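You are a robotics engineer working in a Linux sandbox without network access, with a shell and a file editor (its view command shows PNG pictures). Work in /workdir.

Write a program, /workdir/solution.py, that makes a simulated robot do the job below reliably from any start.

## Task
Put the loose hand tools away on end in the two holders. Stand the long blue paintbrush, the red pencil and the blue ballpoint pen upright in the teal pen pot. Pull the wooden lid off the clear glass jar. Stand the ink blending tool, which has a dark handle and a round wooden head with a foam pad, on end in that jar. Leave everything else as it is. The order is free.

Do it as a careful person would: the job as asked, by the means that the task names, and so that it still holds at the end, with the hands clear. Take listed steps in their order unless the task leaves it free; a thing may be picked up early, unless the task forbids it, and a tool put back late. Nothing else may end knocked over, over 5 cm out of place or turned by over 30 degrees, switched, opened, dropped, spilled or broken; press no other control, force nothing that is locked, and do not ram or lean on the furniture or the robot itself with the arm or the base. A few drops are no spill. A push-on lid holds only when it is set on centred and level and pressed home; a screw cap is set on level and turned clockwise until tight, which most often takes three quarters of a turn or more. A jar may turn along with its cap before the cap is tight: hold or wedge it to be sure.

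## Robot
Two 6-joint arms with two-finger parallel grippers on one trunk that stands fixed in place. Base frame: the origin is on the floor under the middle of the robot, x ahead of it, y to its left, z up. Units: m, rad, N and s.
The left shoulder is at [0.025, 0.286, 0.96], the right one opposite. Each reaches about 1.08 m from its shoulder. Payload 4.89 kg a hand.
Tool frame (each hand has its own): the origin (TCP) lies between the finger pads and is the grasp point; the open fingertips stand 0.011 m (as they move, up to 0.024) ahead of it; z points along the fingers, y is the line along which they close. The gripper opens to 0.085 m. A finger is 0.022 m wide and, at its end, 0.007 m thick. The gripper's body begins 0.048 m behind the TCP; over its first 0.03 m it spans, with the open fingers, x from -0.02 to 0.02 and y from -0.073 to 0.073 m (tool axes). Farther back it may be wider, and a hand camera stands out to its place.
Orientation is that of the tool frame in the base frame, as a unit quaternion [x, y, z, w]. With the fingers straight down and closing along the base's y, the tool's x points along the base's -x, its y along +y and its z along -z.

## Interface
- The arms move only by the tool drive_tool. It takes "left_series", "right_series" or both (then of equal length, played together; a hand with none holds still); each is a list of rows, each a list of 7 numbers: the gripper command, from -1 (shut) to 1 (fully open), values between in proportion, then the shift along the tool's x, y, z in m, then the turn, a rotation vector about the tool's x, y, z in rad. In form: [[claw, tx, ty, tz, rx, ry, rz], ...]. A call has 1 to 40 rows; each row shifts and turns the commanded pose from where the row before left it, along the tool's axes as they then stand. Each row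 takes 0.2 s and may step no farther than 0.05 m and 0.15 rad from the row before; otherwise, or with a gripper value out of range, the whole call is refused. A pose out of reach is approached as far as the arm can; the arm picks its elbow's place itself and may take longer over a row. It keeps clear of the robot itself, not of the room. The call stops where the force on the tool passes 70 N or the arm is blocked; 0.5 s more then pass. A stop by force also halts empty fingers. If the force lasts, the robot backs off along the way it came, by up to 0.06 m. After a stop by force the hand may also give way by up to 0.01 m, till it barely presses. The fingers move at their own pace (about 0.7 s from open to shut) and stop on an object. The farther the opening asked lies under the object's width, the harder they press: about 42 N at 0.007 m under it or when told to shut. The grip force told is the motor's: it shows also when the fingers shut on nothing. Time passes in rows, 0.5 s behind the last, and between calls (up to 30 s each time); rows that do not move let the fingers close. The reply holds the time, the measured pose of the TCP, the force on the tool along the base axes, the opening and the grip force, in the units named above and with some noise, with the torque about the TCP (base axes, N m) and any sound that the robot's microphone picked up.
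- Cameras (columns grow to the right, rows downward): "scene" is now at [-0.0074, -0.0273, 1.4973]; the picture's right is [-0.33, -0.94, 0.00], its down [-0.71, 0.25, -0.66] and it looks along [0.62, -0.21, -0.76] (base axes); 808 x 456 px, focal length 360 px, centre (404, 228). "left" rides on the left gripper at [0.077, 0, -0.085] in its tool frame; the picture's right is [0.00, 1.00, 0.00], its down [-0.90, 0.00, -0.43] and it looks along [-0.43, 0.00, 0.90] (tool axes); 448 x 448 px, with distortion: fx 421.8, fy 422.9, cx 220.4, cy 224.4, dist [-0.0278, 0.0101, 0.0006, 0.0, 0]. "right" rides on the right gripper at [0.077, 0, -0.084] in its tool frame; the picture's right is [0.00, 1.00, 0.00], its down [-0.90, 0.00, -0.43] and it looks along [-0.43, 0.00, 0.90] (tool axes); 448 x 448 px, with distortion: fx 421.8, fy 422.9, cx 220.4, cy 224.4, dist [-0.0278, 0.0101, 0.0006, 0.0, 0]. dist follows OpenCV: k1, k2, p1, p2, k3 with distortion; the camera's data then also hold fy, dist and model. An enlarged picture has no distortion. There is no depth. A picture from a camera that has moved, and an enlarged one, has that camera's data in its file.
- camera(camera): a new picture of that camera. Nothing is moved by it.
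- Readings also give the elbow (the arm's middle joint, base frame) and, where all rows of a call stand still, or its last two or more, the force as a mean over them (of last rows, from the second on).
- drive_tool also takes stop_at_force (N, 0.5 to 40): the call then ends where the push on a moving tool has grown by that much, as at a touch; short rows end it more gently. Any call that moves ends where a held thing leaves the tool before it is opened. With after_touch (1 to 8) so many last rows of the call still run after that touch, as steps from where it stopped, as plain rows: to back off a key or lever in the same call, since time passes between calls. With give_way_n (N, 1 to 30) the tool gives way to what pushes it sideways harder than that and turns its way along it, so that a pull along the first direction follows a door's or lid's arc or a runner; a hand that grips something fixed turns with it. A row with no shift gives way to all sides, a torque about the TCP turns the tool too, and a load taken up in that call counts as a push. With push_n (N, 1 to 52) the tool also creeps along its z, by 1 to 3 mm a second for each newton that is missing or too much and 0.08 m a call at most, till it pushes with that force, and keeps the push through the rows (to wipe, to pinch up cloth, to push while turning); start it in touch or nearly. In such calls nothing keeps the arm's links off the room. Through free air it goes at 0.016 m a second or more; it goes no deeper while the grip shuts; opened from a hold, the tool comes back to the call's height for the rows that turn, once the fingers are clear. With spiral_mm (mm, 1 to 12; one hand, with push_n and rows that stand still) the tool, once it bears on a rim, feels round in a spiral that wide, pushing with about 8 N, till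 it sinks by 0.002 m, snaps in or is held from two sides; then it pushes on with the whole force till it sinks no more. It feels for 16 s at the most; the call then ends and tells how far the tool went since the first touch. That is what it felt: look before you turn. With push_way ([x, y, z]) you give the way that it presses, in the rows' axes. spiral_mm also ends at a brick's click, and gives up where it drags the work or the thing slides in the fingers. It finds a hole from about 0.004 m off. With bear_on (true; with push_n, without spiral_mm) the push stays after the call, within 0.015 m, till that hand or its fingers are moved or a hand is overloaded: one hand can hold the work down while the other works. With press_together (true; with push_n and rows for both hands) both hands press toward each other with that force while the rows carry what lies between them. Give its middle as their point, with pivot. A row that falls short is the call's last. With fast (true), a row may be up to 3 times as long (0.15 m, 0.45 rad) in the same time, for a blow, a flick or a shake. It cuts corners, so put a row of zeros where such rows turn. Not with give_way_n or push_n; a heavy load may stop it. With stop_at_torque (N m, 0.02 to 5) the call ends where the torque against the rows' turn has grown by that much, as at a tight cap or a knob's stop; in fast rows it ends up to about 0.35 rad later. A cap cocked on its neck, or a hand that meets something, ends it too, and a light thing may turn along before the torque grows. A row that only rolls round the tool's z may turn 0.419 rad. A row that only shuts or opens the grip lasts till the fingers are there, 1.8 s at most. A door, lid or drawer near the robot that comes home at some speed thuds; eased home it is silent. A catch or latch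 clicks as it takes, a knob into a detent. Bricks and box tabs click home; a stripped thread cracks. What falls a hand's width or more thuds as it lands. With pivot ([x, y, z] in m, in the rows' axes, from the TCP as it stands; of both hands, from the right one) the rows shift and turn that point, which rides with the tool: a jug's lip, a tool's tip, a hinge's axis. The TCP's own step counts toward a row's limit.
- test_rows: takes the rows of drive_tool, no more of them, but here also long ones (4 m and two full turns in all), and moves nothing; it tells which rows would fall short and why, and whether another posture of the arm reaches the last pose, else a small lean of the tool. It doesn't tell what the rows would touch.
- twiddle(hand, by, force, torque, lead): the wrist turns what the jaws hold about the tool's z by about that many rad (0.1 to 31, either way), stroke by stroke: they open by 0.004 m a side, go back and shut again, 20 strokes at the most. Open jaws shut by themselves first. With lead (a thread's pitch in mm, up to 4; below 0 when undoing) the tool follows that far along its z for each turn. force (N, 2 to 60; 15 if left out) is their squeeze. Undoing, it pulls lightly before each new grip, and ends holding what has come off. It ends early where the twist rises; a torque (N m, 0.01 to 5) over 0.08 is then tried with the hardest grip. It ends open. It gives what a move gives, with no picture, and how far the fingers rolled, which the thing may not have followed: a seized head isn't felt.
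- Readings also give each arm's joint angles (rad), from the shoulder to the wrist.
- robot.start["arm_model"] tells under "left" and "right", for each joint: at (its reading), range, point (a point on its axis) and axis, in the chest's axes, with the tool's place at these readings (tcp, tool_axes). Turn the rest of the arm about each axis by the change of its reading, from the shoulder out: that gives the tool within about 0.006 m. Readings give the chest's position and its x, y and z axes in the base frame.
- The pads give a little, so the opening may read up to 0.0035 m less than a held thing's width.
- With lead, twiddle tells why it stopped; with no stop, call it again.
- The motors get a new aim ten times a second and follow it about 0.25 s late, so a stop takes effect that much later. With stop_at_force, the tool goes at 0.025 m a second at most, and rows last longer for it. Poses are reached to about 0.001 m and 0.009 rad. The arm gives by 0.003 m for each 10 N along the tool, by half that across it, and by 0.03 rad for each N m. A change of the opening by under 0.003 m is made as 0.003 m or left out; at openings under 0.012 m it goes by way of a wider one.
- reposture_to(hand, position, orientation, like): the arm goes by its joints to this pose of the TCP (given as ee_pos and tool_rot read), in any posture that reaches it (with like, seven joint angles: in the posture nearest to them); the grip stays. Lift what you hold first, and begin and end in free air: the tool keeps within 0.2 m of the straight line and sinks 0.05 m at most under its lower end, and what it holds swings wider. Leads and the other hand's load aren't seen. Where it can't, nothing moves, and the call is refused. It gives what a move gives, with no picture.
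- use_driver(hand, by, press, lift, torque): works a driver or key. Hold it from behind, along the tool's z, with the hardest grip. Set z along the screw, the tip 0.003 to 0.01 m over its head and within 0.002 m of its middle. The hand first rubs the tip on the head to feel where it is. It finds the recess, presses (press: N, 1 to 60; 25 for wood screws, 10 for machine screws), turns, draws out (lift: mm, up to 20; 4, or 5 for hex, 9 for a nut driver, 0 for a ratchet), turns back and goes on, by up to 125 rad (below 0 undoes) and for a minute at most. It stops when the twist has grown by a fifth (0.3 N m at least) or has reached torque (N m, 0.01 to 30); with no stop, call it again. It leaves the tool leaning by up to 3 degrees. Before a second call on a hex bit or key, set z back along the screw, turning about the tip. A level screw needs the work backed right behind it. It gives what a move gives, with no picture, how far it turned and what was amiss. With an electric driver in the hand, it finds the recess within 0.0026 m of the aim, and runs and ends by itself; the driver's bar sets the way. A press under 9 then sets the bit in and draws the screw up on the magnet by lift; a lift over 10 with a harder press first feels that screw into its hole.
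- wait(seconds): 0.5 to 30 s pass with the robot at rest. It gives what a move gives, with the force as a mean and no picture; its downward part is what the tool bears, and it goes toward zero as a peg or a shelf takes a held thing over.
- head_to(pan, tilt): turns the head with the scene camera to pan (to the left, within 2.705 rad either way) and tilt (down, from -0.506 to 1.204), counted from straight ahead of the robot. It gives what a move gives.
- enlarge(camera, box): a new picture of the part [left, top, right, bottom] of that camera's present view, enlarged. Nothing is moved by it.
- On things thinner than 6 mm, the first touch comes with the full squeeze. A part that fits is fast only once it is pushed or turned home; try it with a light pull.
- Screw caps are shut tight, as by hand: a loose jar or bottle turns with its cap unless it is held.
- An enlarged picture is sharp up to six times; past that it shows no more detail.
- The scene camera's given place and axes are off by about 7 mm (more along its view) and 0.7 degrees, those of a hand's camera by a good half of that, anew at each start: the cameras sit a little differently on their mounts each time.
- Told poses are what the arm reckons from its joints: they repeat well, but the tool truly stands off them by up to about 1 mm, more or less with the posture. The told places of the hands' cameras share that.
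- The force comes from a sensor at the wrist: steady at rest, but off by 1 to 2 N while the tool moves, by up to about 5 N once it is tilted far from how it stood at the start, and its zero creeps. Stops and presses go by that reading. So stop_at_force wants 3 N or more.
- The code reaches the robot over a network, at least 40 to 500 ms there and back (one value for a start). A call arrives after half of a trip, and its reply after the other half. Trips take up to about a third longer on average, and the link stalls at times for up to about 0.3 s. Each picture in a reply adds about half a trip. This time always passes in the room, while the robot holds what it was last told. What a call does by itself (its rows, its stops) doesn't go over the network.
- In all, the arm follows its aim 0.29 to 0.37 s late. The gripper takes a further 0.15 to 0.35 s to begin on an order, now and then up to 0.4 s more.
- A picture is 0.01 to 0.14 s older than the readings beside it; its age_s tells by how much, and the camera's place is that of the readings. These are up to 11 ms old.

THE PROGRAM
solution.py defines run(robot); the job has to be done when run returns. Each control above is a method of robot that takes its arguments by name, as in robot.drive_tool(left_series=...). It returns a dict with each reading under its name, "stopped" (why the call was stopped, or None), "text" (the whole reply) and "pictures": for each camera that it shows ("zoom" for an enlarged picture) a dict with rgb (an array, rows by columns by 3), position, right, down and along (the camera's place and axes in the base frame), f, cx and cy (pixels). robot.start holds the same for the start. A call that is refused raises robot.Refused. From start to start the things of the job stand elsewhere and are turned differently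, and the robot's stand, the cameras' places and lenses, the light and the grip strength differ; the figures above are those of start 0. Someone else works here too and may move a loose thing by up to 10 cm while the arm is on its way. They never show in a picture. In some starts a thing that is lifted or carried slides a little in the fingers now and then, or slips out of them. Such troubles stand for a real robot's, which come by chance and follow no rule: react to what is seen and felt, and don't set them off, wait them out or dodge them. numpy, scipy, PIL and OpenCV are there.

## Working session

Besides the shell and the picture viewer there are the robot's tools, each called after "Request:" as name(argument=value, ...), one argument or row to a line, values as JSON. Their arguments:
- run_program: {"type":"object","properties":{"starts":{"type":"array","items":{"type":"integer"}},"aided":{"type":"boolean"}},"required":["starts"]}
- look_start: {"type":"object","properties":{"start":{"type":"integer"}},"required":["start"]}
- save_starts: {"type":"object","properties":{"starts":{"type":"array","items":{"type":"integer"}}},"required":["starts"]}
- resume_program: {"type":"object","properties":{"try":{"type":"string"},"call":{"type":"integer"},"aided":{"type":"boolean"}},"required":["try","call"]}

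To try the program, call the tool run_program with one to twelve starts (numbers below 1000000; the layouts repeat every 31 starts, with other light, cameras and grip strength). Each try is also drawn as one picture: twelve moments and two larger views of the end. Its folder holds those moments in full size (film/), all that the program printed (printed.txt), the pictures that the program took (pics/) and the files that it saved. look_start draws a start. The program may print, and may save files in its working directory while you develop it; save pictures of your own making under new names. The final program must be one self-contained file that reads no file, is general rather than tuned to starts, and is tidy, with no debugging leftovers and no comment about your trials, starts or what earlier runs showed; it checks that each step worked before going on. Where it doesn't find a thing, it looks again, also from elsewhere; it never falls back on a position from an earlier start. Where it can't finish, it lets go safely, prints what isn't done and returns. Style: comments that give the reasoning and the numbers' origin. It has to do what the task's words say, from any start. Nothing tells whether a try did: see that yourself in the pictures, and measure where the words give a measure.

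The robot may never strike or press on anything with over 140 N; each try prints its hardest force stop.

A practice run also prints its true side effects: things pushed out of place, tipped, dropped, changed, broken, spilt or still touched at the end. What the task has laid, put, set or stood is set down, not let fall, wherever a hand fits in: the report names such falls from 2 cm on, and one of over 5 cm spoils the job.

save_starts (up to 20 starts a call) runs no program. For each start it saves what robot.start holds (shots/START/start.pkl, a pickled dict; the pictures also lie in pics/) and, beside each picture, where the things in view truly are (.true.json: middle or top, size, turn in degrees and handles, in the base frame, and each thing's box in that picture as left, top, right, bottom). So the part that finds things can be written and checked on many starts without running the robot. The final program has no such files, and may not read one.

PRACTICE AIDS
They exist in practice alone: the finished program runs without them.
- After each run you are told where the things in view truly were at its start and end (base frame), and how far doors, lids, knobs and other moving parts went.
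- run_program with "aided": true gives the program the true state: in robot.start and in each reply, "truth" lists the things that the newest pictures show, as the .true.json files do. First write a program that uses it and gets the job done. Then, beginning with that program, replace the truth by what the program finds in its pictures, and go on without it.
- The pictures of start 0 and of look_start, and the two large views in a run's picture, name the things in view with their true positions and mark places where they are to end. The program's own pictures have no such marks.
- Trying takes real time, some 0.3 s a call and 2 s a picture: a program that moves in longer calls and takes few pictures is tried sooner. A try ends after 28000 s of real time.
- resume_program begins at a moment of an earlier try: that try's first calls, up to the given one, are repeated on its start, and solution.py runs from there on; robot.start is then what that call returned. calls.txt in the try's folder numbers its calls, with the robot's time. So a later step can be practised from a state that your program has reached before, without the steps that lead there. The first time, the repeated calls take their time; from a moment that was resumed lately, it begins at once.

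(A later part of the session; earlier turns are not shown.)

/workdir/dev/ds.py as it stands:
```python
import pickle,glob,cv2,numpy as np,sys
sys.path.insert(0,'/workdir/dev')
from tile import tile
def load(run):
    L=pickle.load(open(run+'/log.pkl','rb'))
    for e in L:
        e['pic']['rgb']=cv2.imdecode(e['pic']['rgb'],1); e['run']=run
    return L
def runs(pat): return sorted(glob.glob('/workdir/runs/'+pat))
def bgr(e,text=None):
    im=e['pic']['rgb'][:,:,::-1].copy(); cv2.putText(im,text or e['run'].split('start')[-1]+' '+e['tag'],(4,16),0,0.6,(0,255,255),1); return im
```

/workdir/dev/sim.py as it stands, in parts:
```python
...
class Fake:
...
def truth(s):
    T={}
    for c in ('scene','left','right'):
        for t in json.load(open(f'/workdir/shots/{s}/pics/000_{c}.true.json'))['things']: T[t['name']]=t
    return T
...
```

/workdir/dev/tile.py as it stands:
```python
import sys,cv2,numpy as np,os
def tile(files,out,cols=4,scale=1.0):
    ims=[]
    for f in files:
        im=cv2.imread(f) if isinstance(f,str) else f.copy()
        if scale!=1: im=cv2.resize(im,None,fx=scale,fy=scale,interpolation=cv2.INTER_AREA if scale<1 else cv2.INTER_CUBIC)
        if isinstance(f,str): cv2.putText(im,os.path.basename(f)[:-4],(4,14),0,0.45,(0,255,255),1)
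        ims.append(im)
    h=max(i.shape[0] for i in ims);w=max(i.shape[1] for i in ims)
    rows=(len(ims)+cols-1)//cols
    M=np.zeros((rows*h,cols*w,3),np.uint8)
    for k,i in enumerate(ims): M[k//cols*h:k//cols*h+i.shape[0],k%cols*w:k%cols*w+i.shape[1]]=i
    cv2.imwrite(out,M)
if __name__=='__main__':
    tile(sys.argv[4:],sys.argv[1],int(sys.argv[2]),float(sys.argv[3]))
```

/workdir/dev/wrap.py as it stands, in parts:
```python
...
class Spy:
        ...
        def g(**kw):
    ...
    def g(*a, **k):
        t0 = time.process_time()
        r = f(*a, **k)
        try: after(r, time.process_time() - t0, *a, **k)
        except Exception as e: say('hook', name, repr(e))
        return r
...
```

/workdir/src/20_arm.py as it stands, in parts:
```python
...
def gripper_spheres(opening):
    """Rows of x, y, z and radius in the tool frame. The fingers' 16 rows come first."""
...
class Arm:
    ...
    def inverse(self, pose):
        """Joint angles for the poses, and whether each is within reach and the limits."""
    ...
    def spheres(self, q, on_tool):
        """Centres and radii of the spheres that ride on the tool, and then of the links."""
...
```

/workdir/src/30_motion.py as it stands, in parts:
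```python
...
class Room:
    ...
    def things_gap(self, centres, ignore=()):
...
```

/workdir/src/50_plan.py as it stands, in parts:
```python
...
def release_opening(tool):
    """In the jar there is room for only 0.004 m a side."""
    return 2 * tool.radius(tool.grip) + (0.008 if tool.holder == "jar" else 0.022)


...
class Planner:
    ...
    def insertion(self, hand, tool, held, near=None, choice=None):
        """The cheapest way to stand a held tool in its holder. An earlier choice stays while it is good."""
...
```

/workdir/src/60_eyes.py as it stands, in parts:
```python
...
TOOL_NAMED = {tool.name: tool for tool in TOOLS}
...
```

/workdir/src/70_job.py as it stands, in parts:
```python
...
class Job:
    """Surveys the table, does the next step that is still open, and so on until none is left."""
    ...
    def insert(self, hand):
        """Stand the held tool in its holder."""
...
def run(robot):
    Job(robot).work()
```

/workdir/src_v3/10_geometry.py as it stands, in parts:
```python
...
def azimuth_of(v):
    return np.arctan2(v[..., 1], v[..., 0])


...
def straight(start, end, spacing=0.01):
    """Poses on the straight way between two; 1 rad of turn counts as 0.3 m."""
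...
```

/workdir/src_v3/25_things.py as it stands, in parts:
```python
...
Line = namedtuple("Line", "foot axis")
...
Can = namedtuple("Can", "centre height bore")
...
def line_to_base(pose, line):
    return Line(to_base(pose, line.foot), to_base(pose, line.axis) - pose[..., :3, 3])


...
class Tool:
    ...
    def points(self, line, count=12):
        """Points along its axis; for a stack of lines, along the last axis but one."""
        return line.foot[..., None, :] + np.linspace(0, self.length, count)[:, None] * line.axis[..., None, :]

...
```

Request:
run_program(
  starts=[310,311,312,313,314,315,316,317,318,319,320,321],
)

```text
start 310: the program ran to its end; ended at 702 s after 345 calls; force stops 0; side effects: none; picture: runs/027_start310/film.png
truly, at the start (base frame, m): art brush middle [0.757, 0.169, 0.765], turned 50.0 degrees; teal pen pot middle [0.813, -0.047, 0.809], turned 179.0 degrees; pencil middle [0.659, -0.019, 0.764], turned 116.0 degrees; pen middle [0.683, -0.549, 0.765], turned -156.0 degrees; glass storage jar middle [0.718, -0.233, 0.807], turned -22.0 degrees; ink blending tool middle [0.744, 0.31, 0.775], turned -90.0 degrees; lid middle [0.718, -0.233, 0.857], turned -22.0 degrees
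truly, at the end (base frame, m): art brush middle [0.813, -0.082, 0.875], turned -80.0 degrees; teal pen pot middle [0.813, -0.047, 0.809], turned 179.0 degrees; pencil middle [0.782, -0.045, 0.849], turned 178.0 degrees; pen middle [0.825, -0.023, 0.834], turned -118.0 degrees; glass storage jar middle [0.716, -0.233, 0.807], turned -22.0 degrees; ink blending tool middle [0.718, -0.228, 0.805], turned 159.0 degrees
truly, parts that move: press crank turns from 0 (shut) to 360 (open) degrees: 0 at the start, 0 to 0 on the way, 0 at the end; embossing folder lid turns from 0 (shut) to 78 (open) degrees: -0 at the start, -0 to -0 on the way, -0 at the end; press bed slides from 0 (shut) to 165 (open) mm: 0 at the start, 0 to 0 on the way, 0 at the end; bottom page margin turns from -150 (shut) to 150 (open) degrees: 0 at the start, 0 to 0 on the way, 0 at the end; lower page margin turns from -150 (shut) to 150 (open) degrees: -0 at the start, -0 to -0 on the way, -0 at the end
The job is done.
calls 345 pics 69 real 929 cpu 87

start 311: the program ran to its end; ended at 920 s after 412 calls; force stops 0; side effects: none; picture: runs/027_start311/film.png
truly, at the start (base frame, m): art brush middle [0.75, 0.115, 0.765], turned 89.0 degrees; teal pen pot middle [0.78, -0.102, 0.809], turned 58.0 degrees; pencil middle [0.845, 0.076, 0.764], turned -61.0 degrees; pen middle [0.845, -0.439, 0.765], turned -41.0 degrees; glass storage jar middle [0.747, -0.263, 0.807], turned 40.0 degrees; ink blending tool middle [0.794, 0.31, 0.775], turned -90.0 degrees; lid middle [0.747, -0.263, 0.857], turned 40.0 degrees
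truly, at the end (base frame, m): art brush middle [0.779, -0.14, 0.876], turned -84.0 degrees; teal pen pot middle [0.78, -0.106, 0.809], turned 58.0 degrees; pencil middle [0.754, -0.09, 0.849], turned 151.0 degrees; pen middle [0.803, -0.091, 0.834], turned -153.0 degrees; glass storage jar middle [0.745, -0.264, 0.807], turned 40.0 degrees; ink blending tool middle [0.751, -0.261, 0.805], turned -140.0 degrees; lid middle [0.714, 0.449, 0.773], turned 40.0 degrees
truly, parts that move: leaf tape end turns from -70 (shut) to 70 (open) degrees: 0 at the start, 0 to 0 on the way, 0 at the end; bottom page margin turns from -150 (shut) to 150 (open) degrees: 0 at the start, 0 to 0 on the way, 0 at the end; lower page margin turns from -150 (shut) to 150 (open) degrees: -0 at the start, -0 to -0 on the way, -0 at the end; embossing folder lid turns from 0 (shut) to 78 (open) degrees: -0 at the start, -0 to -0 on the way, -0 at the end; press bed slides from 0 (shut) to 165 (open) mm: 0 at the start, 0 to 0 on the way, 0 at the end; press crank turns from 0 (shut) to 360 (open) degrees: 0 at the start, 0 to 0 on the way, 0 at the end
Could not stand the pen in the pot: the pen is not where it was
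The job is done.
calls 412 pics 82 real 1122 cpu 92

start 312: the program ran to its end; ended at 789 s after 387 calls; force stops 0; side effects: none; picture: runs/027_start312/film.png
truly, at the start (base frame, m): art brush middle [0.851, 0.032, 0.765], turned -142.0 degrees; teal pen pot middle [0.925, -0.108, 0.809], turned -10.0 degrees; pencil middle [0.753, 0.205, 0.764], turned -114.0 degrees; pen middle [0.798, -0.549, 0.765], turned 53.0 degrees; glass storage jar middle [0.749, -0.158, 0.807], turned 81.0 degrees; ink blending tool middle [0.844, 0.31, 0.775], turned -90.0 degrees; lid middle [0.749, -0.158, 0.857], turned 81.0 degrees
truly, at the end (base frame, m): art brush middle [0.926, -0.145, 0.876], turned -82.0 degrees; teal pen pot middle [0.925, -0.109, 0.809], turned -11.0 degrees; pencil middle [0.955, -0.107, 0.849], turned -4.0 degrees; pen middle [0.913, -0.086, 0.834], turned -61.0 degrees; glass storage jar middle [0.748, -0.159, 0.807], turned 81.0 degrees; ink blending tool middle [0.747, -0.156, 0.805], turned 160.0 degrees
truly, parts that move: press crank turns from 0 (shut) to 360 (open) degrees: 0 at the start, 0 to 0 on the way, 0 at the end; embossing folder lid turns from 0 (shut) to 78 (open) degrees: -0 at the start, -0 to -0 on the way, -0 at the end; bottom page margin turns from -150 (shut) to 150 (open) degrees: 0 at the start, 0 to 0 on the way, 0 at the end; lower page margin turns from -150 (shut) to 150 (open) degrees: -0 at the start, -0 to -0 on the way, -0 at the end; press bed slides from 0 (shut) to 165 (open) mm: 0 at the start, 0 to 0 on the way, 0 at the end; steel roller turns from 0 (shut) to 360 (open) degrees: 0 at the start, 0 to 0 on the way, 0 at the end
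Could not stand the pencil in the pot: the pencil is not in the right hand
The job is done.
calls 387 pics 75 real 995 cpu 82

start 313: the program ran to its end; ended at 793 s after 371 calls; force stops 0; side effects: none; picture: runs/027_start313/film.png
truly, at the start (base frame, m): art brush middle [0.87, 0.013, 0.765], turned 89.0 degrees; teal pen pot middle [0.704, -0.039, 0.809], turned -159.0 degrees; pencil middle [0.679, 0.199, 0.764], turned 124.0 degrees; pen middle [0.852, -0.376, 0.765], turned 38.0 degrees; glass storage jar middle [0.7, -0.436, 0.807], turned 179.0 degrees; ink blending tool middle [0.794, 0.31, 0.775], turned -90.0 degrees; lid middle [0.7, -0.436, 0.857], turned 179.0 degrees
truly, at the end (base frame, m): art brush middle [0.703, -0.075, 0.876], turned -93.0 degrees; teal pen pot middle [0.704, -0.041, 0.809], turned -159.0 degrees; pencil middle [0.677, -0.025, 0.849], turned 140.0 degrees; pen middle [0.728, -0.029, 0.834], turned -153.0 degrees; glass storage jar middle [0.702, -0.436, 0.807], turned 179.0 degrees; ink blending tool middle [0.703, -0.437, 0.805], turned 129.0 degrees; lid middle [0.83, -0.541, 0.773], turned 179.0 degrees
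truly, parts that move: bottom page margin turns from -150 (shut) to 150 (open) degrees: 0 at the start, 0 to 0 on the way, 0 at the end; lower page margin turns from -150 (shut) to 150 (open) degrees: -0 at the start, -0 to -0 on the way, -0 at the end; embossing folder lid turns from 0 (shut) to 78 (open) degrees: -0 at the start, -0 to -0 on the way, -0 at the end; press bed slides from 0 (shut) to 165 (open) mm: 0 at the start, 0 to 0 on the way, 0 at the end; press crank turns from 0 (shut) to 360 (open) degrees: 0 at the start, 0 to 0 on the way, 0 at the end
The job is done.
calls 371 pics 74 real 1000 cpu 88

start 314: the program ran to its end; ended at 738 s after 362 calls; force stops 0; side effects: none; picture: runs/027_start314/film.png
truly, at the start (base frame, m): art brush middle [0.791, 0.031, 0.765], turned 11.0 degrees; teal pen pot middle [0.868, -0.162, 0.809], turned 104.0 degrees; pencil middle [0.691, 0.163, 0.764], turned -32.0 degrees; pen middle [0.806, -0.541, 0.765], turned 179.0 degrees; glass storage jar middle [0.866, -0.303, 0.807], turned -145.0 degrees; ink blending tool middle [0.794, 0.31, 0.775], turned -90.0 degrees; lid middle [0.866, -0.303, 0.857], turned -145.0 degrees
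truly, at the end (base frame, m): art brush middle [0.838, -0.18, 0.856], turned -165.0 degrees; teal pen pot middle [0.867, -0.167, 0.809], turned 106.0 degrees; pencil middle [0.884, -0.141, 0.849], turned 63.0 degrees; pen middle [0.845, -0.153, 0.834], turned -27.0 degrees; glass storage jar middle [0.865, -0.303, 0.807], turned -150.0 degrees; ink blending tool middle [0.867, -0.297, 0.805], turned -141.0 degrees; lid middle [0.706, -0.389, 0.773], turned -145.0 degrees
truly, parts that move: press crank turns from 0 (shut) to 360 (open) degrees: 0 at the start, 0 to 0 on the way, 0 at the end; bottom page margin turns from -150 (shut) to 150 (open) degrees: 0 at the start, 0 to 0 on the way, 0 at the end; lower page margin turns from -150 (shut) to 150 (open) degrees: -0 at the start, -0 to -0 on the way, -0 at the end; embossing folder lid turns from 0 (shut) to 78 (open) degrees: -0 at the start, -0 to -0 on the way, -0 at the end; press bed slides from 0 (shut) to 165 (open) mm: 0 at the start, 0 to 0 on the way, 0 at the end; dotted tape end turns from -70 (shut) to 70 (open) degrees: -0 at the start, -0 to -0 on the way, -0 at the end
The job is done.
calls 362 pics 74 real 942 cpu 84

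start 315: the program ran to its end; ended at 806 s after 346 calls; force stops 0; side effects: none; picture: runs/027_start315/film.png
truly, at the start (base frame, m): art brush middle [0.852, -0.088, 0.765], turned -94.0 degrees; teal pen pot middle [0.676, -0.195, 0.809], turned 147.0 degrees; pencil middle [0.701, 0.115, 0.764], turned 63.0 degrees; pen middle [0.661, -0.509, 0.765], turned -74.0 degrees; glass storage jar middle [0.783, -0.075, 0.807], turned -94.0 degrees; ink blending tool middle [0.794, 0.26, 0.775], turned -90.0 degrees; lid middle [0.783, -0.075, 0.857], turned -94.0 degrees
truly, at the end (base frame, m): art brush middle [0.681, -0.233, 0.875], turned -92.0 degrees; teal pen pot middle [0.677, -0.196, 0.809], turned 146.0 degrees; pencil middle [0.651, -0.18, 0.849], turned 151.0 degrees; pen middle [0.689, -0.173, 0.834], turned -127.0 degrees; glass storage jar middle [0.783, -0.075, 0.807], turned -94.0 degrees; ink blending tool middle [0.784, -0.066, 0.805], turned -126.0 degrees
truly, parts that move: embossing folder lid turns from 0 (shut) to 78 (open) degrees: -0 at the start, -0 to -0 on the way, -0 at the end; press bed slides from 0 (shut) to 165 (open) mm: 0 at the start, 0 to 0 on the way, 0 at the end; press crank turns from 0 (shut) to 360 (open) degrees: 0 at the start, 0 to 0 on the way, 0 at the end; bottom page margin turns from -150 (shut) to 150 (open) degrees: 0 at the start, 0 to 0 on the way, 0 at the end; lower page margin turns from -150 (shut) to 150 (open) degrees: -0 at the start, -0 to -0 on the way, -0 at the end
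The job is done.
calls 346 pics 69 real 1010 cpu 82

start 316: the program ran to its end; ended at 754 s after 373 calls; force stops 0; side effects: none; picture: runs/027_start316/film.png
truly, at the start (base frame, m): art brush middle [0.704, 0.375, 0.765], turned -87.0 degrees; teal pen pot middle [0.862, -0.033, 0.809], turned 99.0 degrees; pencil middle [0.683, 0.016, 0.764], turned 55.0 degrees; pen middle [0.751, -0.408, 0.765], turned 132.0 degrees; glass storage jar middle [0.668, -0.261, 0.807], turned -175.0 degrees; ink blending tool middle [0.794, 0.36, 0.775], turned -90.0 degrees; lid middle [0.668, -0.261, 0.857], turned -175.0 degrees
truly, at the end (base frame, m): art brush middle [0.86, -0.071, 0.876], turned -88.0 degrees; teal pen pot middle [0.861, -0.037, 0.809], turned 98.0 degrees; pencil middle [0.892, -0.038, 0.849], turned 1.0 degrees; pen middle [0.846, -0.014, 0.834], turned -55.0 degrees; glass storage jar middle [0.667, -0.261, 0.807], turned -175.0 degrees; ink blending tool middle [0.67, -0.258, 0.805], turned 143.0 degrees
truly, parts that move: bottom page margin turns from -150 (shut) to 150 (open) degrees: 0 at the start, 0 to 0 on the way, 0 at the end; lower page margin turns from -150 (shut) to 150 (open) degrees: -0 at the start, -0 to -0 on the way, -0 at the end; embossing folder lid turns from 0 (shut) to 78 (open) degrees: -0 at the start, -0 to -0 on the way, -0 at the end; press bed slides from 0 (shut) to 165 (open) mm: 0 at the start, 0 to 0 on the way, 0 at the end; press crank turns from 0 (shut) to 360 (open) degrees: 0 at the start, 0 to 0 on the way, 0 at the end; leaf tape end turns from -70 (shut) to 70 (open) degrees: 0 at the start, 0 to 0 on the way, 0 at the end
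Could not stand the pen in the pot: the pen is not in the right hand
The job is done.
calls 373 pics 75 real 1007 cpu 90

start 317: the program ran to its end; ended at 746 s after 346 calls; force stops 0; side effects: none; picture: runs/027_start317/film.png
truly, at the start (base frame, m): art brush middle [0.756, 0.038, 0.765], turned 175.0 degrees; teal pen pot middle [0.862, -0.036, 0.809], turned -102.0 degrees; pencil middle [0.789, 0.094, 0.764], turned -15.0 degrees; pen middle [0.78, -0.496, 0.765], turned -31.0 degrees; glass storage jar middle [0.678, -0.122, 0.807], turned -45.0 degrees; ink blending tool middle [0.794, 0.36, 0.775], turned -90.0 degrees; lid middle [0.678, -0.122, 0.857], turned -45.0 degrees
truly, at the end (base frame, m): art brush middle [0.86, -0.074, 0.876], turned -87.0 degrees; teal pen pot middle [0.861, -0.038, 0.809], turned -101.0 degrees; pencil middle [0.892, -0.039, 0.849], turned -5.0 degrees; pen middle [0.86, -0.012, 0.834], turned -95.0 degrees; glass storage jar middle [0.678, -0.122, 0.807], turned -45.0 degrees; ink blending tool middle [0.676, -0.123, 0.805], turned -171.0 degrees; lid middle [0.697, 0.24, 0.773], turned -45.0 degrees
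truly, parts that move: bottom page margin turns from -150 (shut) to 150 (open) degrees: 0 at the start, 0 to 0 on the way, 0 at the end; lower page margin turns from -150 (shut) to 150 (open) degrees: -0 at the start, -0 to -0 on the way, -0 at the end; embossing folder lid turns from 0 (shut) to 78 (open) degrees: -0 at the start, -0 to -0 on the way, -0 at the end; press bed slides from 0 (shut) to 165 (open) mm: 0 at the start, 0 to 0 on the way, 0 at the end; press crank turns from 0 (shut) to 360 (open) degrees: 0 at the start, 0 to 0 on the way, 0 at the end
The job is done.
calls 346 pics 69 real 997 cpu 94

start 318: the program ran to its end; ended at 707 s after 347 calls; force stops 0; side effects: none; picture: runs/027_start318/film.png
truly, at the start (base frame, m): art brush middle [0.807, 0.256, 0.765], turned 3.0 degrees; teal pen pot middle [0.794, 0.045, 0.809], turned -63.0 degrees; pencil middle [0.683, 0.047, 0.764], turned 111.0 degrees; pen middle [0.747, -0.31, 0.765], turned 25.0 degrees; glass storage jar middle [0.746, -0.138, 0.807], turned -84.0 degrees; ink blending tool middle [0.744, 0.36, 0.775], turned -90.0 degrees; lid middle [0.746, -0.138, 0.857], turned -84.0 degrees
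truly, at the end (base frame, m): art brush middle [0.794, 0.083, 0.876], turned 88.0 degrees; teal pen pot middle [0.794, 0.048, 0.809], turned -63.0 degrees; pencil middle [0.821, 0.034, 0.849], turned -26.0 degrees; pen middle [0.782, 0.025, 0.834], turned 61.0 degrees; glass storage jar middle [0.747, -0.138, 0.807], turned -84.0 degrees; ink blending tool middle [0.742, -0.139, 0.805], turned -140.0 degrees; lid middle [0.658, -0.241, 0.773], turned -43.0 degrees
truly, parts that move: bottom page margin turns from -150 (shut) to 150 (open) degrees: 0 at the start, 0 to 0 on the way, 0 at the end; lower page margin turns from -150 (shut) to 150 (open) degrees: -0 at the start, -0 to -0 on the way, -0 at the end; leaf tape end turns from -70 (shut) to 70 (open) degrees: 0 at the start, 0 to 0 on the way, 0 at the end; embossing folder lid turns from 0 (shut) to 78 (open) degrees: -0 at the start, -0 to -0 on the way, -0 at the end; press bed slides from 0 (shut) to 165 (open) mm: 0 at the start, 0 to 0 on the way, 0 at the end; press crank turns from 0 (shut) to 360 (open) degrees: 0 at the start, 0 to 0 on the way, 0 at the end
The job is done.
calls 347 pics 69 real 944 cpu 88

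start 319: the program ran to its end; ended at 903 s after 414 calls; force stops 0; side effects: none; picture: runs/027_start319/film.png
truly, at the start (base frame, m): art brush middle [0.883, 0.178, 0.765], turned -87.0 degrees; teal pen pot middle [0.695, -0.04, 0.809], turned -2.0 degrees; pencil middle [0.689, 0.211, 0.764], turned -33.0 degrees; pen middle [0.726, -0.407, 0.765], turned -108.0 degrees; glass storage jar middle [0.846, -0.17, 0.807], turned -79.0 degrees; ink blending tool middle [0.794, 0.36, 0.775], turned -90.0 degrees
truly, at the end (base frame, m): art brush middle [0.691, -0.077, 0.876], turned -79.0 degrees; teal pen pot middle [0.694, -0.043, 0.809], turned -1.0 degrees; pencil middle [0.725, -0.044, 0.849], turned -9.0 degrees; pen middle [0.693, -0.016, 0.834], turned -95.0 degrees; glass storage jar middle [0.847, -0.171, 0.807], turned -79.0 degrees; ink blending tool middle [0.85, -0.169, 0.805], turned -126.0 degrees
truly, parts that move: bottom page margin turns from -150 (shut) to 150 (open) degrees: 0 at the start, 0 to 0 on the way, 0 at the end; lower page margin turns from -150 (shut) to 150 (open) degrees: -0 at the start, -0 to -0 on the way, -0 at the end; embossing folder lid turns from 0 (shut) to 78 (open) degrees: -0 at the start, -0 to -0 on the way, -0 at the end; press bed slides from 0 (shut) to 165 (open) mm: 0 at the start, 0 to 0 on the way, 0 at the end
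Could not stand the paintbrush in the pot: the paintbrush is not in the right hand
The job is done.
calls 414 pics 80 real 1109 cpu 96

start 320: the program ran to its end; ended at 747 s after 344 calls; force stops 0; side effects: none; picture: runs/027_start320/film.png
truly, at the start (base frame, m): art brush middle [0.708, 0.099, 0.765], turned -98.0 degrees; teal pen pot middle [0.899, -0.062, 0.809], turned -145.0 degrees; pencil middle [0.879, 0.173, 0.764], turned 116.0 degrees; pen middle [0.726, -0.449, 0.765], turned -45.0 degrees; glass storage jar middle [0.748, -0.213, 0.807], turned 155.0 degrees; ink blending tool middle [0.844, 0.31, 0.775], turned -90.0 degrees; lid middle [0.748, -0.213, 0.857], turned 155.0 degrees
truly, at the end (base frame, m): art brush middle [0.897, -0.099, 0.876], turned -74.0 degrees; teal pen pot middle [0.899, -0.064, 0.809], turned -145.0 degrees; pencil middle [0.869, -0.065, 0.848], turned 176.0 degrees; pen middle [0.91, -0.04, 0.834], turned -116.0 degrees; glass storage jar middle [0.748, -0.213, 0.807], turned 155.0 degrees; ink blending tool middle [0.751, -0.208, 0.805], turned -126.0 degrees
truly, parts that move: press crank turns from 0 (shut) to 360 (open) degrees: 0 at the start, 0 to 0 on the way, 0 at the end; bottom page margin turns from -150 (shut) to 150 (open) degrees: 0 at the start, 0 to 0 on the way, 0 at the end; lower page margin turns from -150 (shut) to 150 (open) degrees: -0 at the start, -0 to -0 on the way, -0 at the end; embossing folder lid turns from 0 (shut) to 78 (open) degrees: -0 at the start, -0 to -0 on the way, -0 at the end; press bed slides from 0 (shut) to 165 (open) mm: 0 at the start, 0 to 0 on the way, 0 at the end
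The job is done.
calls 344 pics 69 real 919 cpu 76

start 321: the program ran to its end; ended at 820 s after 369 calls; force stops 0; side effects: none; picture: runs/027_start321/film.png
truly, at the start (base frame, m): art brush middle [0.765, 0.006, 0.765], turned 88.0 degrees; teal pen pot middle [0.745, -0.177, 0.809], turned -2.0 degrees; pencil middle [0.639, -0.029, 0.764], turned 145.0 degrees; pen middle [0.613, -0.363, 0.765], turned 122.0 degrees; glass storage jar middle [0.734, -0.405, 0.807], turned -25.0 degrees; ink blending tool middle [0.744, 0.26, 0.775], turned -90.0 degrees; lid middle [0.734, -0.405, 0.857], turned -25.0 degrees; brown card offcut middle [0.869, -0.586, 0.76], turned -90.0 degrees; black rubber mallet middle [0.935, -0.541, 0.775], turned -90.0 degrees; cream card offcut middle [0.866, -0.657, 0.76], turned -65.0 degrees; yellow letter n sticker middle [0.945, -0.427, 0.763], turned -176.0 degrees
truly, at the end (base frame, m): art brush middle [0.743, -0.217, 0.875], turned -86.0 degrees; teal pen pot middle [0.744, -0.181, 0.809], turned -1.0 degrees; pencil middle [0.716, -0.167, 0.849], turned 148.0 degrees; pen middle [0.766, -0.168, 0.834], turned -152.0 degrees; glass storage jar middle [0.735, -0.407, 0.807], turned -25.0 degrees; ink blending tool middle [0.738, -0.408, 0.805], turned 145.0 degrees
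truly, parts that move: embossing folder lid turns from 0 (shut) to 78 (open) degrees: -0 at the start, -0 to -0 on the way, -0 at the end; press bed slides from 0 (shut) to 165 (open) mm: 0 at the start, 0 to 0 on the way, 0 at the end; press crank turns from 0 (shut) to 360 (open) degrees: 0 at the start, 0 to 0 on the way, 0 at the end; bottom page margin turns from -150 (shut) to 150 (open) degrees: 0 at the start, 0 to 0 on the way, 0 at the end; lower page margin turns from -150 (shut) to 150 (open) degrees: -0 at the start, -0 to -0 on the way, -0 at the end; leaf tape end turns from -70 (shut) to 70 (open) degrees: 0 at the start, 0 to 0 on the way, 0 at the end
The job is done.
calls 369 pics 74 real 1075 cpu 97
```

```bash
cd /workdir; for r in runs/027*; do echo ${r##*/} $(grep -E 'upright (paint|pen)|PUT_AWAY' $r/trace.txt | sed -n '/PUT_AWAY paint/,$p' | awk '{if($3=="PUT_AWAY") printf "| "; else printf "%s%s ", substr($4,1,4), $7}'); done; grep -v ' pic ' runs/027_start314/trace.txt | sed -n '/PUT_AWAY paintbrush/,$p' | grep -E 'PUT|INSERT|held|upright|can pot|feel' | cut -c1-150; grep -E 'opening|can lid' runs/027_start31[17]/trace.txt | cut -c1-400 | head -20
```

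```text
027_start310 | pain6 | pain8 pen7 | pain11 penc11 pen10 pain6 penc10 pen7
027_start311 | pain34 pain33 pain5 | | pain10 pen9 | pain6 penc10 pen9 pain6 penc9 pen11
027_start312 | pain5 | pain4 pen10 | | pain7 penc10 pen8 pain11 penc9 pen9
027_start313 | pain5 | pain4 pen10 | pain4 penc10 pen10 pain4 penc9 pen10
027_start314 | pain10 | pain34 pen2 | pain34 penc9 pen12 pain35 penc10 pen9
027_start315 | pain6 | pain6 pen11 | pain7 penc11 pen10 pain8 penc11 pen13
027_start316 | pain10 | | pain9 pen15 | pain7 penc11 pen9 pain8 penc12 pen9
027_start317 | pain4 | pain4 pen10 | pain8 penc12 pen9 pain8 penc12 pen9
027_start318 | pain5 | pain11 pen10 | pain11 penc10 pen11 pain5 penc10 pen11
027_start319 | | pain7 | pain5 pen10 | pain4 penc12 pen7 pain8 penc12 pen8
027_start320 | pain8 | pain12 pen13 | pain8 penc13 pen13 pain8 penc14 pen12
027_start321 | pain7 | pain6 pen11 | pain6 penc10 pen12 pain6 penc11 pen13
173   338 PUT_AWAY paintbrush
176   346   can pot [0.86] [ 0.8685 -0.1631]  reach 0.2
187   369   feel left True short [ 0.7 -0.2  5.4] last 10 F [-0.9 -0.2  1.1]
197   392   feel right False short [ 0.5 -0.4 -0.3] last 5 F [ 1.2 -2.1  3.8]
202   401 INSERT right
207   414   can pot [0.88] [ 0.8687 -0.1625]  reach 0.12
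207   414   held paintbrush 0.89 foot moved [2.4 0.  3.3] swing 1.7  prior 
212   434   feel right True short [ 0.   0.9 26.4] last 50 F [-0.1  0.1 -1.3]
223   455   upright paintbrush 0.7 lean 10  prior 
228   461   can pot [0.52, 0.86, 0.0] [ 0.8695 -0.1698]  reach 0.03
228   461 PUT_AWAY pen
231   468   can pot [0.79] [ 0.868  -0.1678]  reach 0.2
242   487   feel right True short [-0.1 -0.3  5.5] last 10 F [-0.8  0.   0.4]
252   510   feel left False short [ 0.2  0.1 -1. ] last 5 F [-0.4  0.9  0.5]
257   520 INSERT left
262   529   can pot [0.91] [ 0.8701 -0.1666]  reach 0.12
262   529   held pen 0.77 foot moved [0.7 0.  1.3] swing 0.4  prior 
268   553   feel left True short [ 0.8  1.2 24.1] last 50 F [0.1 0.4 1.1]
281   578   upright paintbrush 0.76 lean 34  prior 
281   578   upright pen 0.44 lean 2  prior 
286   586   can pot [0.48, 0.75, 0.0] [ 0.864  -0.1676]  reach 0.03
286   586 PUT_AWAY pencil
289   592   can pot [0.78] [ 0.8674 -0.168 ]  reach 0.2
300   615   feel left True short [-0.5  0.1  5.2] last 10 F [0.  0.  1.4]
310   634   feel right False short [ 0.4 -0.8  0.5] last 5 F [ 0.5 -2.1  3. ]
315   643 INSERT right
320   654   can pot [0.82] [ 0.8689 -0.1661]  reach 0.12
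320   654   held pencil 0.75 foot moved [2.6 0.  2.1] swing 0.1  prior 
325   675   feel right True short [-0.2 -0.4 25.6] last 50 F [ 0.2 -0.3  0.3]
338   701   upright paintbrush 0.67 lean 34  prior 
338   701   upright pencil 0.94 lean 9  prior 
338   701   upright pen 0.43 lean 12  prior 
343   709   can pot [0.47, 0.69, 0.0] [ 0.8635 -0.1688]  reach 0.03
349   718   upright ink blending tool 0.78 lean 1  prior 
357   729   upright paintbrush 0.73 lean 35  prior 
357   729   upright pencil 0.95 lean 10  prior 
357   729   upright pen 0.64 lean 9  prior 
362   738   can pot [0.47, 0.69, 0.0] [ 0.8682 -0.1679]  reach 0.03
runs/027_start311/trace.txt: 63   111   opening ('left', 'tilt 0.50', [array([ 0.7466, -0.2625])]) 0.2s
runs/027_start311/trace.txt: 91   184   can lid [0.0, 0.0, 0.72] [0.715  0.4437]  reach 0.03
runs/027_start311/trace.txt:153   322   can lid [0.0, 0.0, 0.71] [0.715  0.4436]  reach 0.03
runs/027_start311/trace.txt:255   566   can lid [0.0, 0.0, 0.71] [0.7146 0.4437]  reach 0.03
runs/027_start311/trace.txt:275   603   can lid [0.0, 0.0, 0.71] [0.7146 0.4437]  reach 0.03
runs/027_start311/trace.txt:333   742   can lid [0.0, 0.0, 0.71] [0.7153 0.4438]  reach 0.03
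runs/027_start311/trace.txt:391   881   can lid [0.0, 0.0, 0.72] [0.715  0.4436]  reach 0.03
runs/027_start311/trace.txt:412   918   can lid [0.0, 0.0, 0.71] [0.715  0.4437]  reach 0.03
runs/027_start317/trace.txt: 63   107   opening ('left', 'tilt 0.00', [array([ 0.6764, -0.1217])]) 0.4s
runs/027_start317/trace.txt: 91   173   can lid [0.0, 0.2, 0.47] None  reach 0.03
runs/027_start317/trace.txt: 91   173   can lid [0.42, 0.48, 0.46] None  reach 2.0
runs/027_start317/trace.txt:150   304   can lid [0.0, 0.2, 0.49] None  reach 0.03
runs/027_start317/trace.txt:150   304   can lid [0.4, 0.48, 0.49] None  reach 2.0
runs/027_start317/trace.txt:208   435   can lid [0.0, 0.2, 0.5] [0.6966 0.2373]  reach 0.03
runs/027_start317/trace.txt:266   566   can lid [0.0, 0.21, 0.5] [0.6977 0.2376]  reach 0.03
runs/027_start317/trace.txt:325   711   can lid [0.0, 0.21, 0.51] [0.6966 0.2373]  reach 0.03
runs/027_start317/trace.txt:346   745   can lid [0.0, 0.21, 0.52] [0.6965 0.2388]  reach 0.03
```

View /workdir/runs/027_start311/film.png

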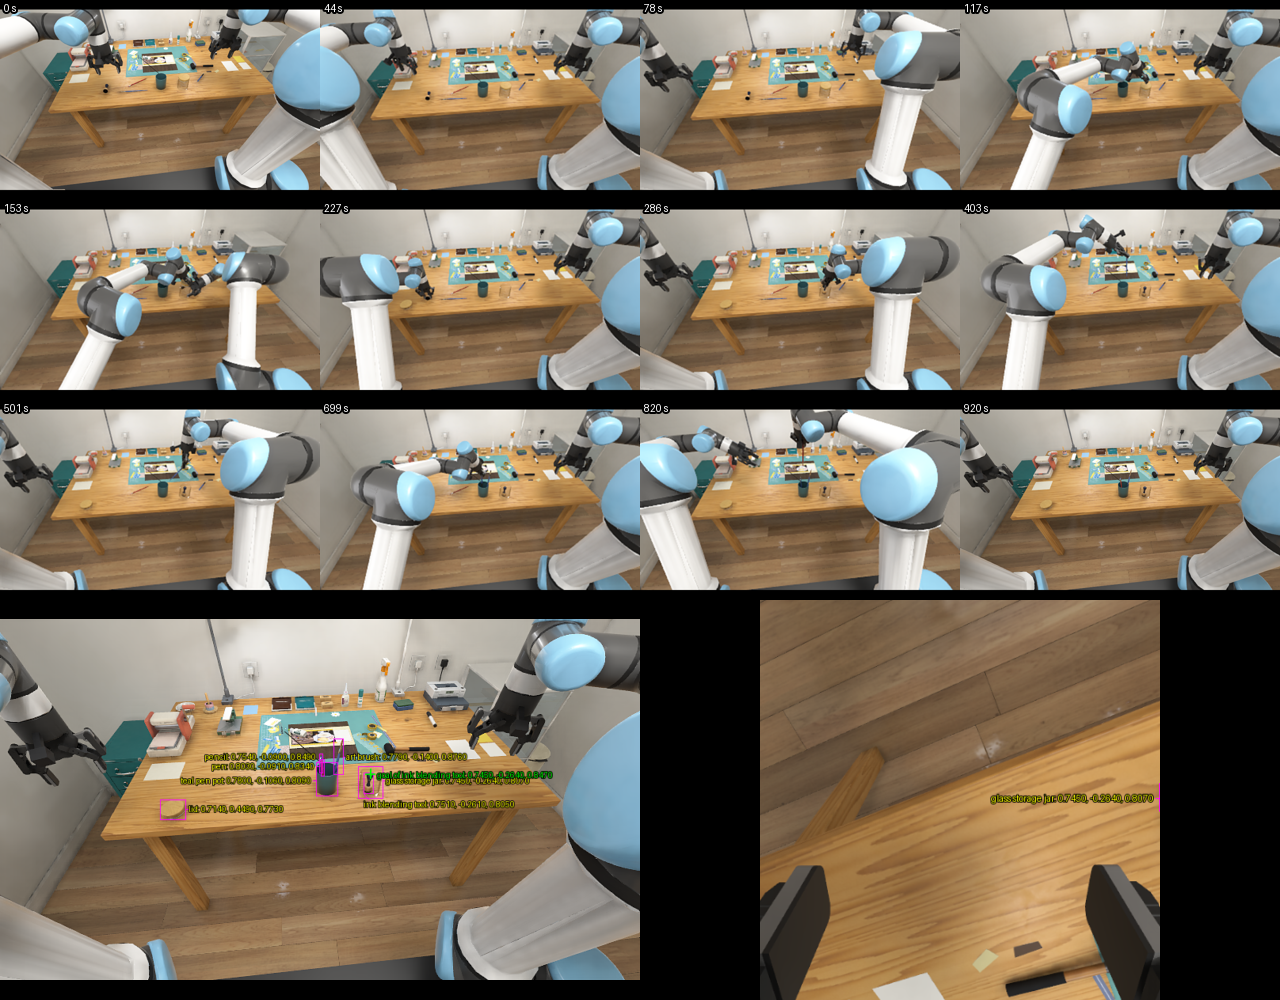

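```bash
cd /workdir; cat dev/show.py; grep -E ' pic |INSERT|PUT' runs/027_start314/trace.txt | sed -n '/PUT_AWAY paint/,/PUT_AWAY pencil/p'; grep -E ' pic |INSERT|PUT' runs/026_start302/trace.txt | sed -n '/PUT_AWAY pencil/,$p' | head -14; python dev/rec.py 023 | tail -40
```

```text
import sys; sys.path.insert(0,'/workdir/dev')
from ds import *
# show.py run cols scale idx...
L=load(glob.glob('/workdir/runs/'+sys.argv[1]+'*')[0])
tile([bgr(L[int(i)],i+' '+L[int(i)]['tag']) for i in sys.argv[4:]],'/workdir/view/a.png',int(sys.argv[2]),float(sys.argv[3]))
173   338 PUT_AWAY paintbrush
176   346 pic 40 right inspect
179   349 pic 41 right inspect
184   362 pic 42 left pick
202   401 INSERT right
207   414 pic 43 left watch
220   451 pic 44 right check_holder
223   455 pic 45 right check_holder
226   461 pic 46 scene survey
227   461 pic 47 scene survey
228   461 pic 48 scene survey
228   461 PUT_AWAY pen
231   468 pic 49 right inspect
234   471 pic 50 right inspect
239   480 pic 51 right pick
257   520 INSERT left
262   529 pic 52 right watch
276   570 pic 53 right check_holder
281   578 pic 54 left check_holder
284   586 pic 55 scene survey
285   586 pic 56 scene survey
286   586 pic 57 scene survey
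286   586 PUT_AWAY pencil
313   621 PUT_AWAY pencil
316   627 pic 59 right inspect
321   634 pic 60 left inspect
326   646 pic 61 left pick
344   680 INSERT right
349   692 pic 62 left watch
363   733 pic 63 left check_holder
368   740 pic 64 right check_holder
371   748 pic 65 scene survey
372   748 pic 66 scene survey
373   748 pic 67 scene survey
376   753 pic 68 right check_holder
381   762 pic 69 left check_holder
384   766 pic 70 left check_holder
201 ...+.++..++.+.. troubles 1
202 ..+..+..+.+++... troubles 0
205 .+..+.....+.++++ troubles 0
206 ++..+...+....++. troubles 0
208 . troubles 41
210 ++..+.++++..+++.+ troubles 0
211 .....+..+..+... troubles 0
23 .+++++.++..+..+ troubles 1
(0.011, -0.0025) 0/18 turn ok [] bad [8, 19, 8, 4, -3, 16, 8, -40, -1, 5, -7, 11, -5, -6, -33, -13, 2, 2]
(0.011, 0.0015) 7/20 turn ok [-1, -7, 5, -4, 1, -1, 5] bad [-47, 6, 11, 2, -9, 6, -13, -10, 11, -3, 2, 20, -34]
(0.017, -0.0025) 8/18 turn ok [-1, 1, 5, -1, 4, -7, -8, 0] bad [4, 13, 5, 3, -27, -3, -15, -5, -5, 37]
(0.017, 0.0015) 6/19 turn ok [-1, -2, 0, 0, 6, -5] bad [3, 39, 6, -9, 4, 14, 19, 23, -2, -19, -3, -52, 67]
(0.023, -0.0025) 14/17 turn ok [3, -8, 1, -7, 1, 1, -27, 7, -8, 6, 10, 8, 4, 11] bad [22, 56, -9]
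(0.023, 0.0015) 13/19 turn ok [8, 10, -9, -3, -14, -10, 10, -20, 0, 4, 4, -3, 2] bad [77, -43, -119, -17, -44, -4]
pot err [1.30854255 0.92062444] brush err [-0.04876631 -0.03771626] [1.0118903  0.94709353]
8 final az periodicity ok 0.16 bad 0.18 | 10 final az periodicity ok 0.11 bad 0.20 | 12 final az periodicity ok 0.19 bad 0.09 | 14 final az periodicity ok 0.18 bad 0.08 | 16 final az periodicity ok 0.12 bad 0.14 | 18 final az periodicity ok 0.13 bad 0.18 | 20 final az periodicity ok 0.28 bad 0.05 | 24 final az periodicity ok 0.07 bad 0.13 | 32 final az periodicity ok 0.08 bad 0.10 | 
```

```bash
cd /workdir; python - <<'E'
import sys; sys.path.insert(0,'/workdir/dev')
from ds import *
A=load('/workdir/runs/027_start314'); B=load('/workdir/runs/026_start302')
tile([bgr(A[i],'314 %d '%i+A[i]['tag']) for i in (45,49,52,53)]+[bgr(B[i],'302 %d '%i+B[i]['tag']) for i in (55,59,62,63)],'/workdir/view/a.png',4,0.9)
E
```

```text
(no output)
```

View /workdir/view/a.png

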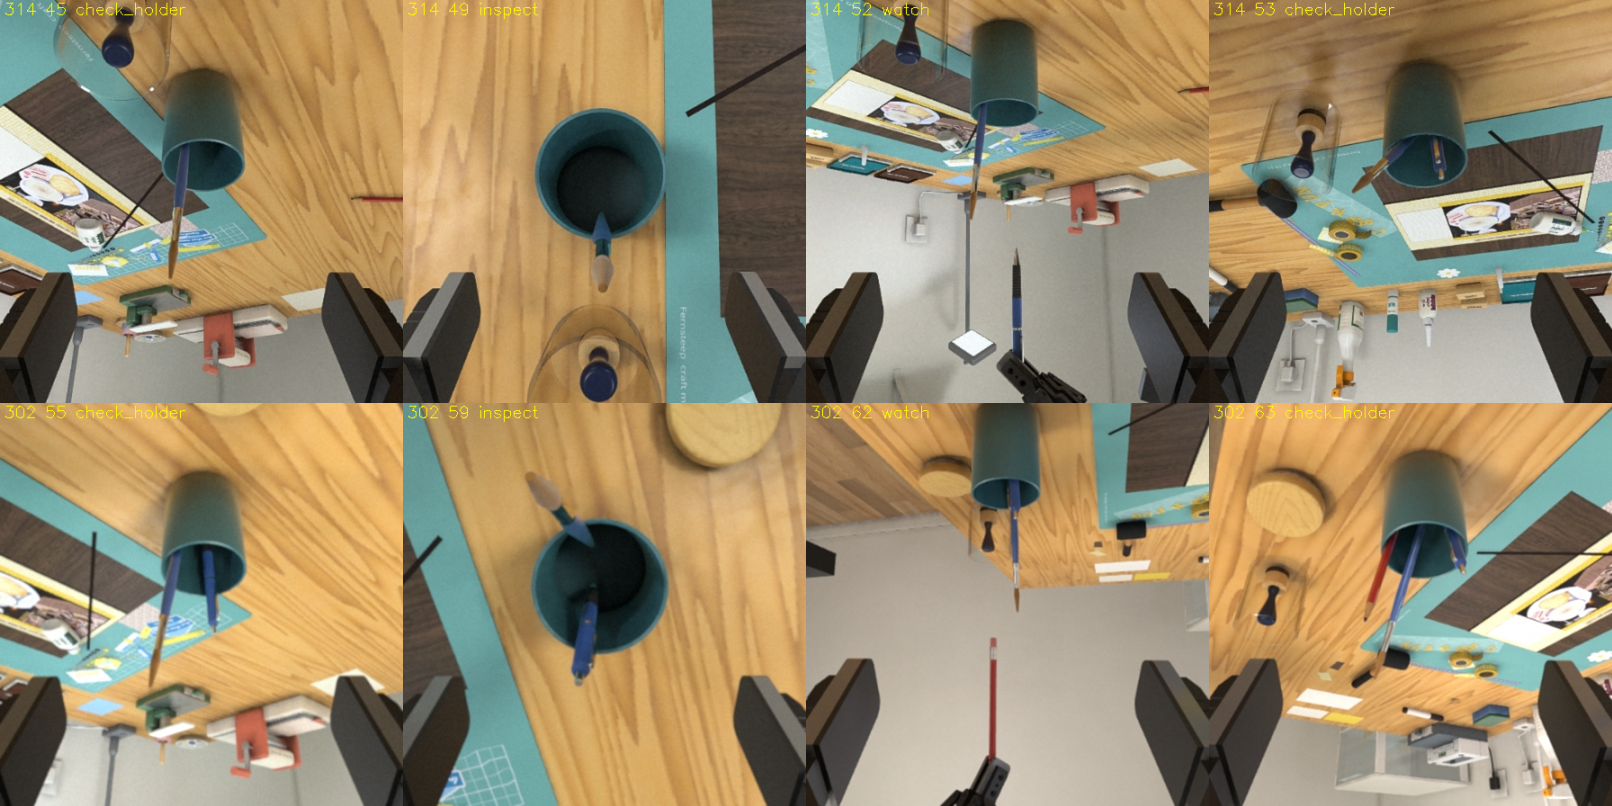

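```bash
cd /workdir/dev; export OMP_NUM_THREADS=1 OPENBLAS_NUM_THREADS=1; cat > e_gap.py <<'E'
exec(open('/workdir/dev/sim.py').read().split("def main")[0])
def one(run):
    L=ds.load(run); s=int(run.split('start')[1])%31; out=[]
    robot=Fake(pickle.load(open(f'/workdir/shots/{s}/start.pkl','rb'))); job=Job(robot); room=job.room
    room.edge=truth(s)['ink blending tool']['centre'][0]-0.165; room.back=room.edge+0.28
    W={}
    for e in L:
        if e['tag']=='watch' and e['held']:
            (hand,(name,_,l)),=e['held'].items()
            if name in ('pen','pencil'): W[name]=e
    for name,e in W.items():
        (hand,(name,_,l)),=e['held'].items(); tool=TOOL_NAMED[name]; held=Line(*l)
        room.cans={n:Can(*c) for n,c in e['cans'].items()}; room.tools={n:(TOOL_NAMED[n],Line(*ll)) for n,(_,ll) in e['tools'].items()}
        p=job.planner.insertion(hand,tool,held,e['poses'][hand])
        arm=job.rig.arms[hand]; g=[]
        for a,b,o in ((p.above,p.down,.008),(p.down,p.leaned,.008),(p.leaned,p.away,release_opening(tool))):
            q=arm.inverse(straight(a,b,.003))[0]; c,r=arm.spheres(q,gripper_spheres(o))
            ig=[n for n in [*room.cans,*room.tools] if n!='paintbrush']
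            g.append((room.things_gap(c,ig)-r).min()*1000)
        b=room.tools['paintbrush'][1]; ln=line_to_base(p.leaned,held)
        rod=min((room.things_gap(tool.points(line_to_base(P,held),40),ig)-tool.girth).min() for P in (p.down,p.leaned))
        out.append('%-6s %s c%.1f gaps %3.0f %3.0f %3.0f rod %2.0f az %4.0f/%4.0f hand %4.0f d%.0f'%(name,hand[0],p.cost,*g,rod*1000,np.degrees(azimuth_of(b.axis)),np.degrees(azimuth_of(ln.axis)),np.degrees(azimuth_of(-p.down[:3,2])),1000*np.abs(p.above-e['poses'][hand])[:3,3].max()))
    return run[-3:]+' '+' | '.join(out)
import multiprocessing as mp
with mp.Pool(2) as P:
    for o in P.imap(one,sorted(sum((glob.glob('/workdir/runs/'+a) for a in sys.argv[1:]),[]))): print(o)
E
python e_gap.py '026*' '027*'
```

```text
300 pen    l c0.5 gaps  23  23  40 rod 33 az -105/  60 hand  120 d1 | pencil r c1.2 gaps  18  18  35 rod 30 az -104/ 150 hand  180 d2
301 pen    l c0.4 gaps  31  31  40 rod 31 az -105/  60 hand  150 d1 | pencil r c1.1 gaps  24  24  35 rod 30 az -105/ 150 hand  165 d2
302 pen    l c0.4 gaps  27  27  39 rod 23 az  -89/  60 hand  150 d2 | pencil r c0.7 gaps  17  17  37 rod 13 az  -83/ 180 hand  135 d1
303 pen    l c0.4 gaps  29  29  39 rod 27 az  -58/  90 hand  165 d2 | pencil r c0.5 gaps  18  18  37 rod 15 az  -50/-150 hand  165 d2
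304 pen    l c0.4 gaps  25  25  31 rod 23 az  -93/  30 hand  135 d1 | pencil r c0.5 gaps  24  24  34 rod 26 az -104/ 150 hand  165 d1
305 pen    l c0.4 gaps  22  22  35 rod 35 az -104/  90 hand  180 d2 | pencil r c1.3 gaps  15  15  11 rod 22 az -103/   0 hand  135 d3
306 pen    l c0.4 gaps  32  32  40 rod 26 az  -85/  60 hand  150 d0 | pencil l c1.0 gaps  22  22  41 rod 28 az -108/ 150 hand  135 d1
307 pen    r c0.4 gaps  26  26  42 rod 32 az  -94/  90 hand  165 d1 | pencil r c1.5 gaps  22  22  25 rod 23 az  -98/ 180 hand  180 d2
308 pen    l c0.4 gaps  21  21  34 rod 32 az  106/ -90 hand  180 d3 | pencil r c1.2 gaps  17  17  24 rod 21 az  107/  -0 hand -105 d0
309 pen    l c0.4 gaps  29  29  37 rod 21 az  -82/  60 hand  150 d1 | pencil l c0.7 gaps  16  16  35 rod 18 az  -86/ 180 hand  135 d2
310 pen    l c0.4 gaps  25  25  33 rod 29 az -114/  60 hand  165 d2 | pencil l c0.8 gaps  19  19  37 rod 16 az  -86/ 180 hand  135 d1
311 pen    l c0.4 gaps  25  25  31 rod 27 az  -99/  30 hand  135 d1 | pencil r c0.2 gaps  27  27  35 rod 16 az  -80/ 150 hand  165 d1
312 pen    l c0.7 gaps  27  27  38 rod 32 az -113/ 120 hand  150 d1 | pencil r c1.1 gaps  17  15   9 rod 23 az -117/   0 hand  150 d1
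313 pen    l c0.4 gaps  23  23  32 rod 27 az  -94/  30 hand  120 d2 | pencil l c0.4 gaps  23  23  40 rod 28 az -103/ 150 hand  105 d1
314 pen    l c0.5 gaps  25  25  36 rod 19 az  -65/ 150 hand  150 d2 | pencil r c1.8 gaps  25  25  47 rod 11 az -171/  60 hand  165 d1
315 pen    l c0.4 gaps  24  24  33 rod 29 az  -98/  60 hand  165 d1 | pencil l c0.7 gaps  24  24  43 rod 26 az  -94/ 150 hand  135 d1
316 pen    l c0.4 gaps  27  27  43 rod 25 az  -73/  90 hand  165 d8 | pencil l c1.5 gaps  18  18  25 rod 16 az  -86/   0 hand  120 d2
317 pen    l c0.4 gaps  22  22  39 rod 34 az -104/  90 hand  165 d1 | pencil l c1.3 gaps  19  19  26 rod 23 az -109/   0 hand  120 d2
318 pen    l c0.4 gaps  21  21  39 rod 32 az  101/-120 hand  180 d1 | pencil l c1.0 gaps  24  24  29 rod 20 az   70/ -30 hand -150 d1
319 pen    l c0.4 gaps  24  24  37 rod 29 az  -89/  90 hand  180 d1 | pencil r c1.5 gaps  15  14  11 rod 19 az  -97/   0 hand  135 d1
320 pen    l c0.4 gaps  26  26  35 rod 30 az  -69/  60 hand  165 d2 | pencil r c0.5 gaps  23  23  24 rod  6 az  -65/ 180 hand  180 d2
321 pen    r c0.4 gaps  26  26  32 rod 24 az -112/  30 hand  135 d2 | pencil l c0.6 gaps  24  24  41 rod 28 az -116/ 150 hand  105 d2
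```

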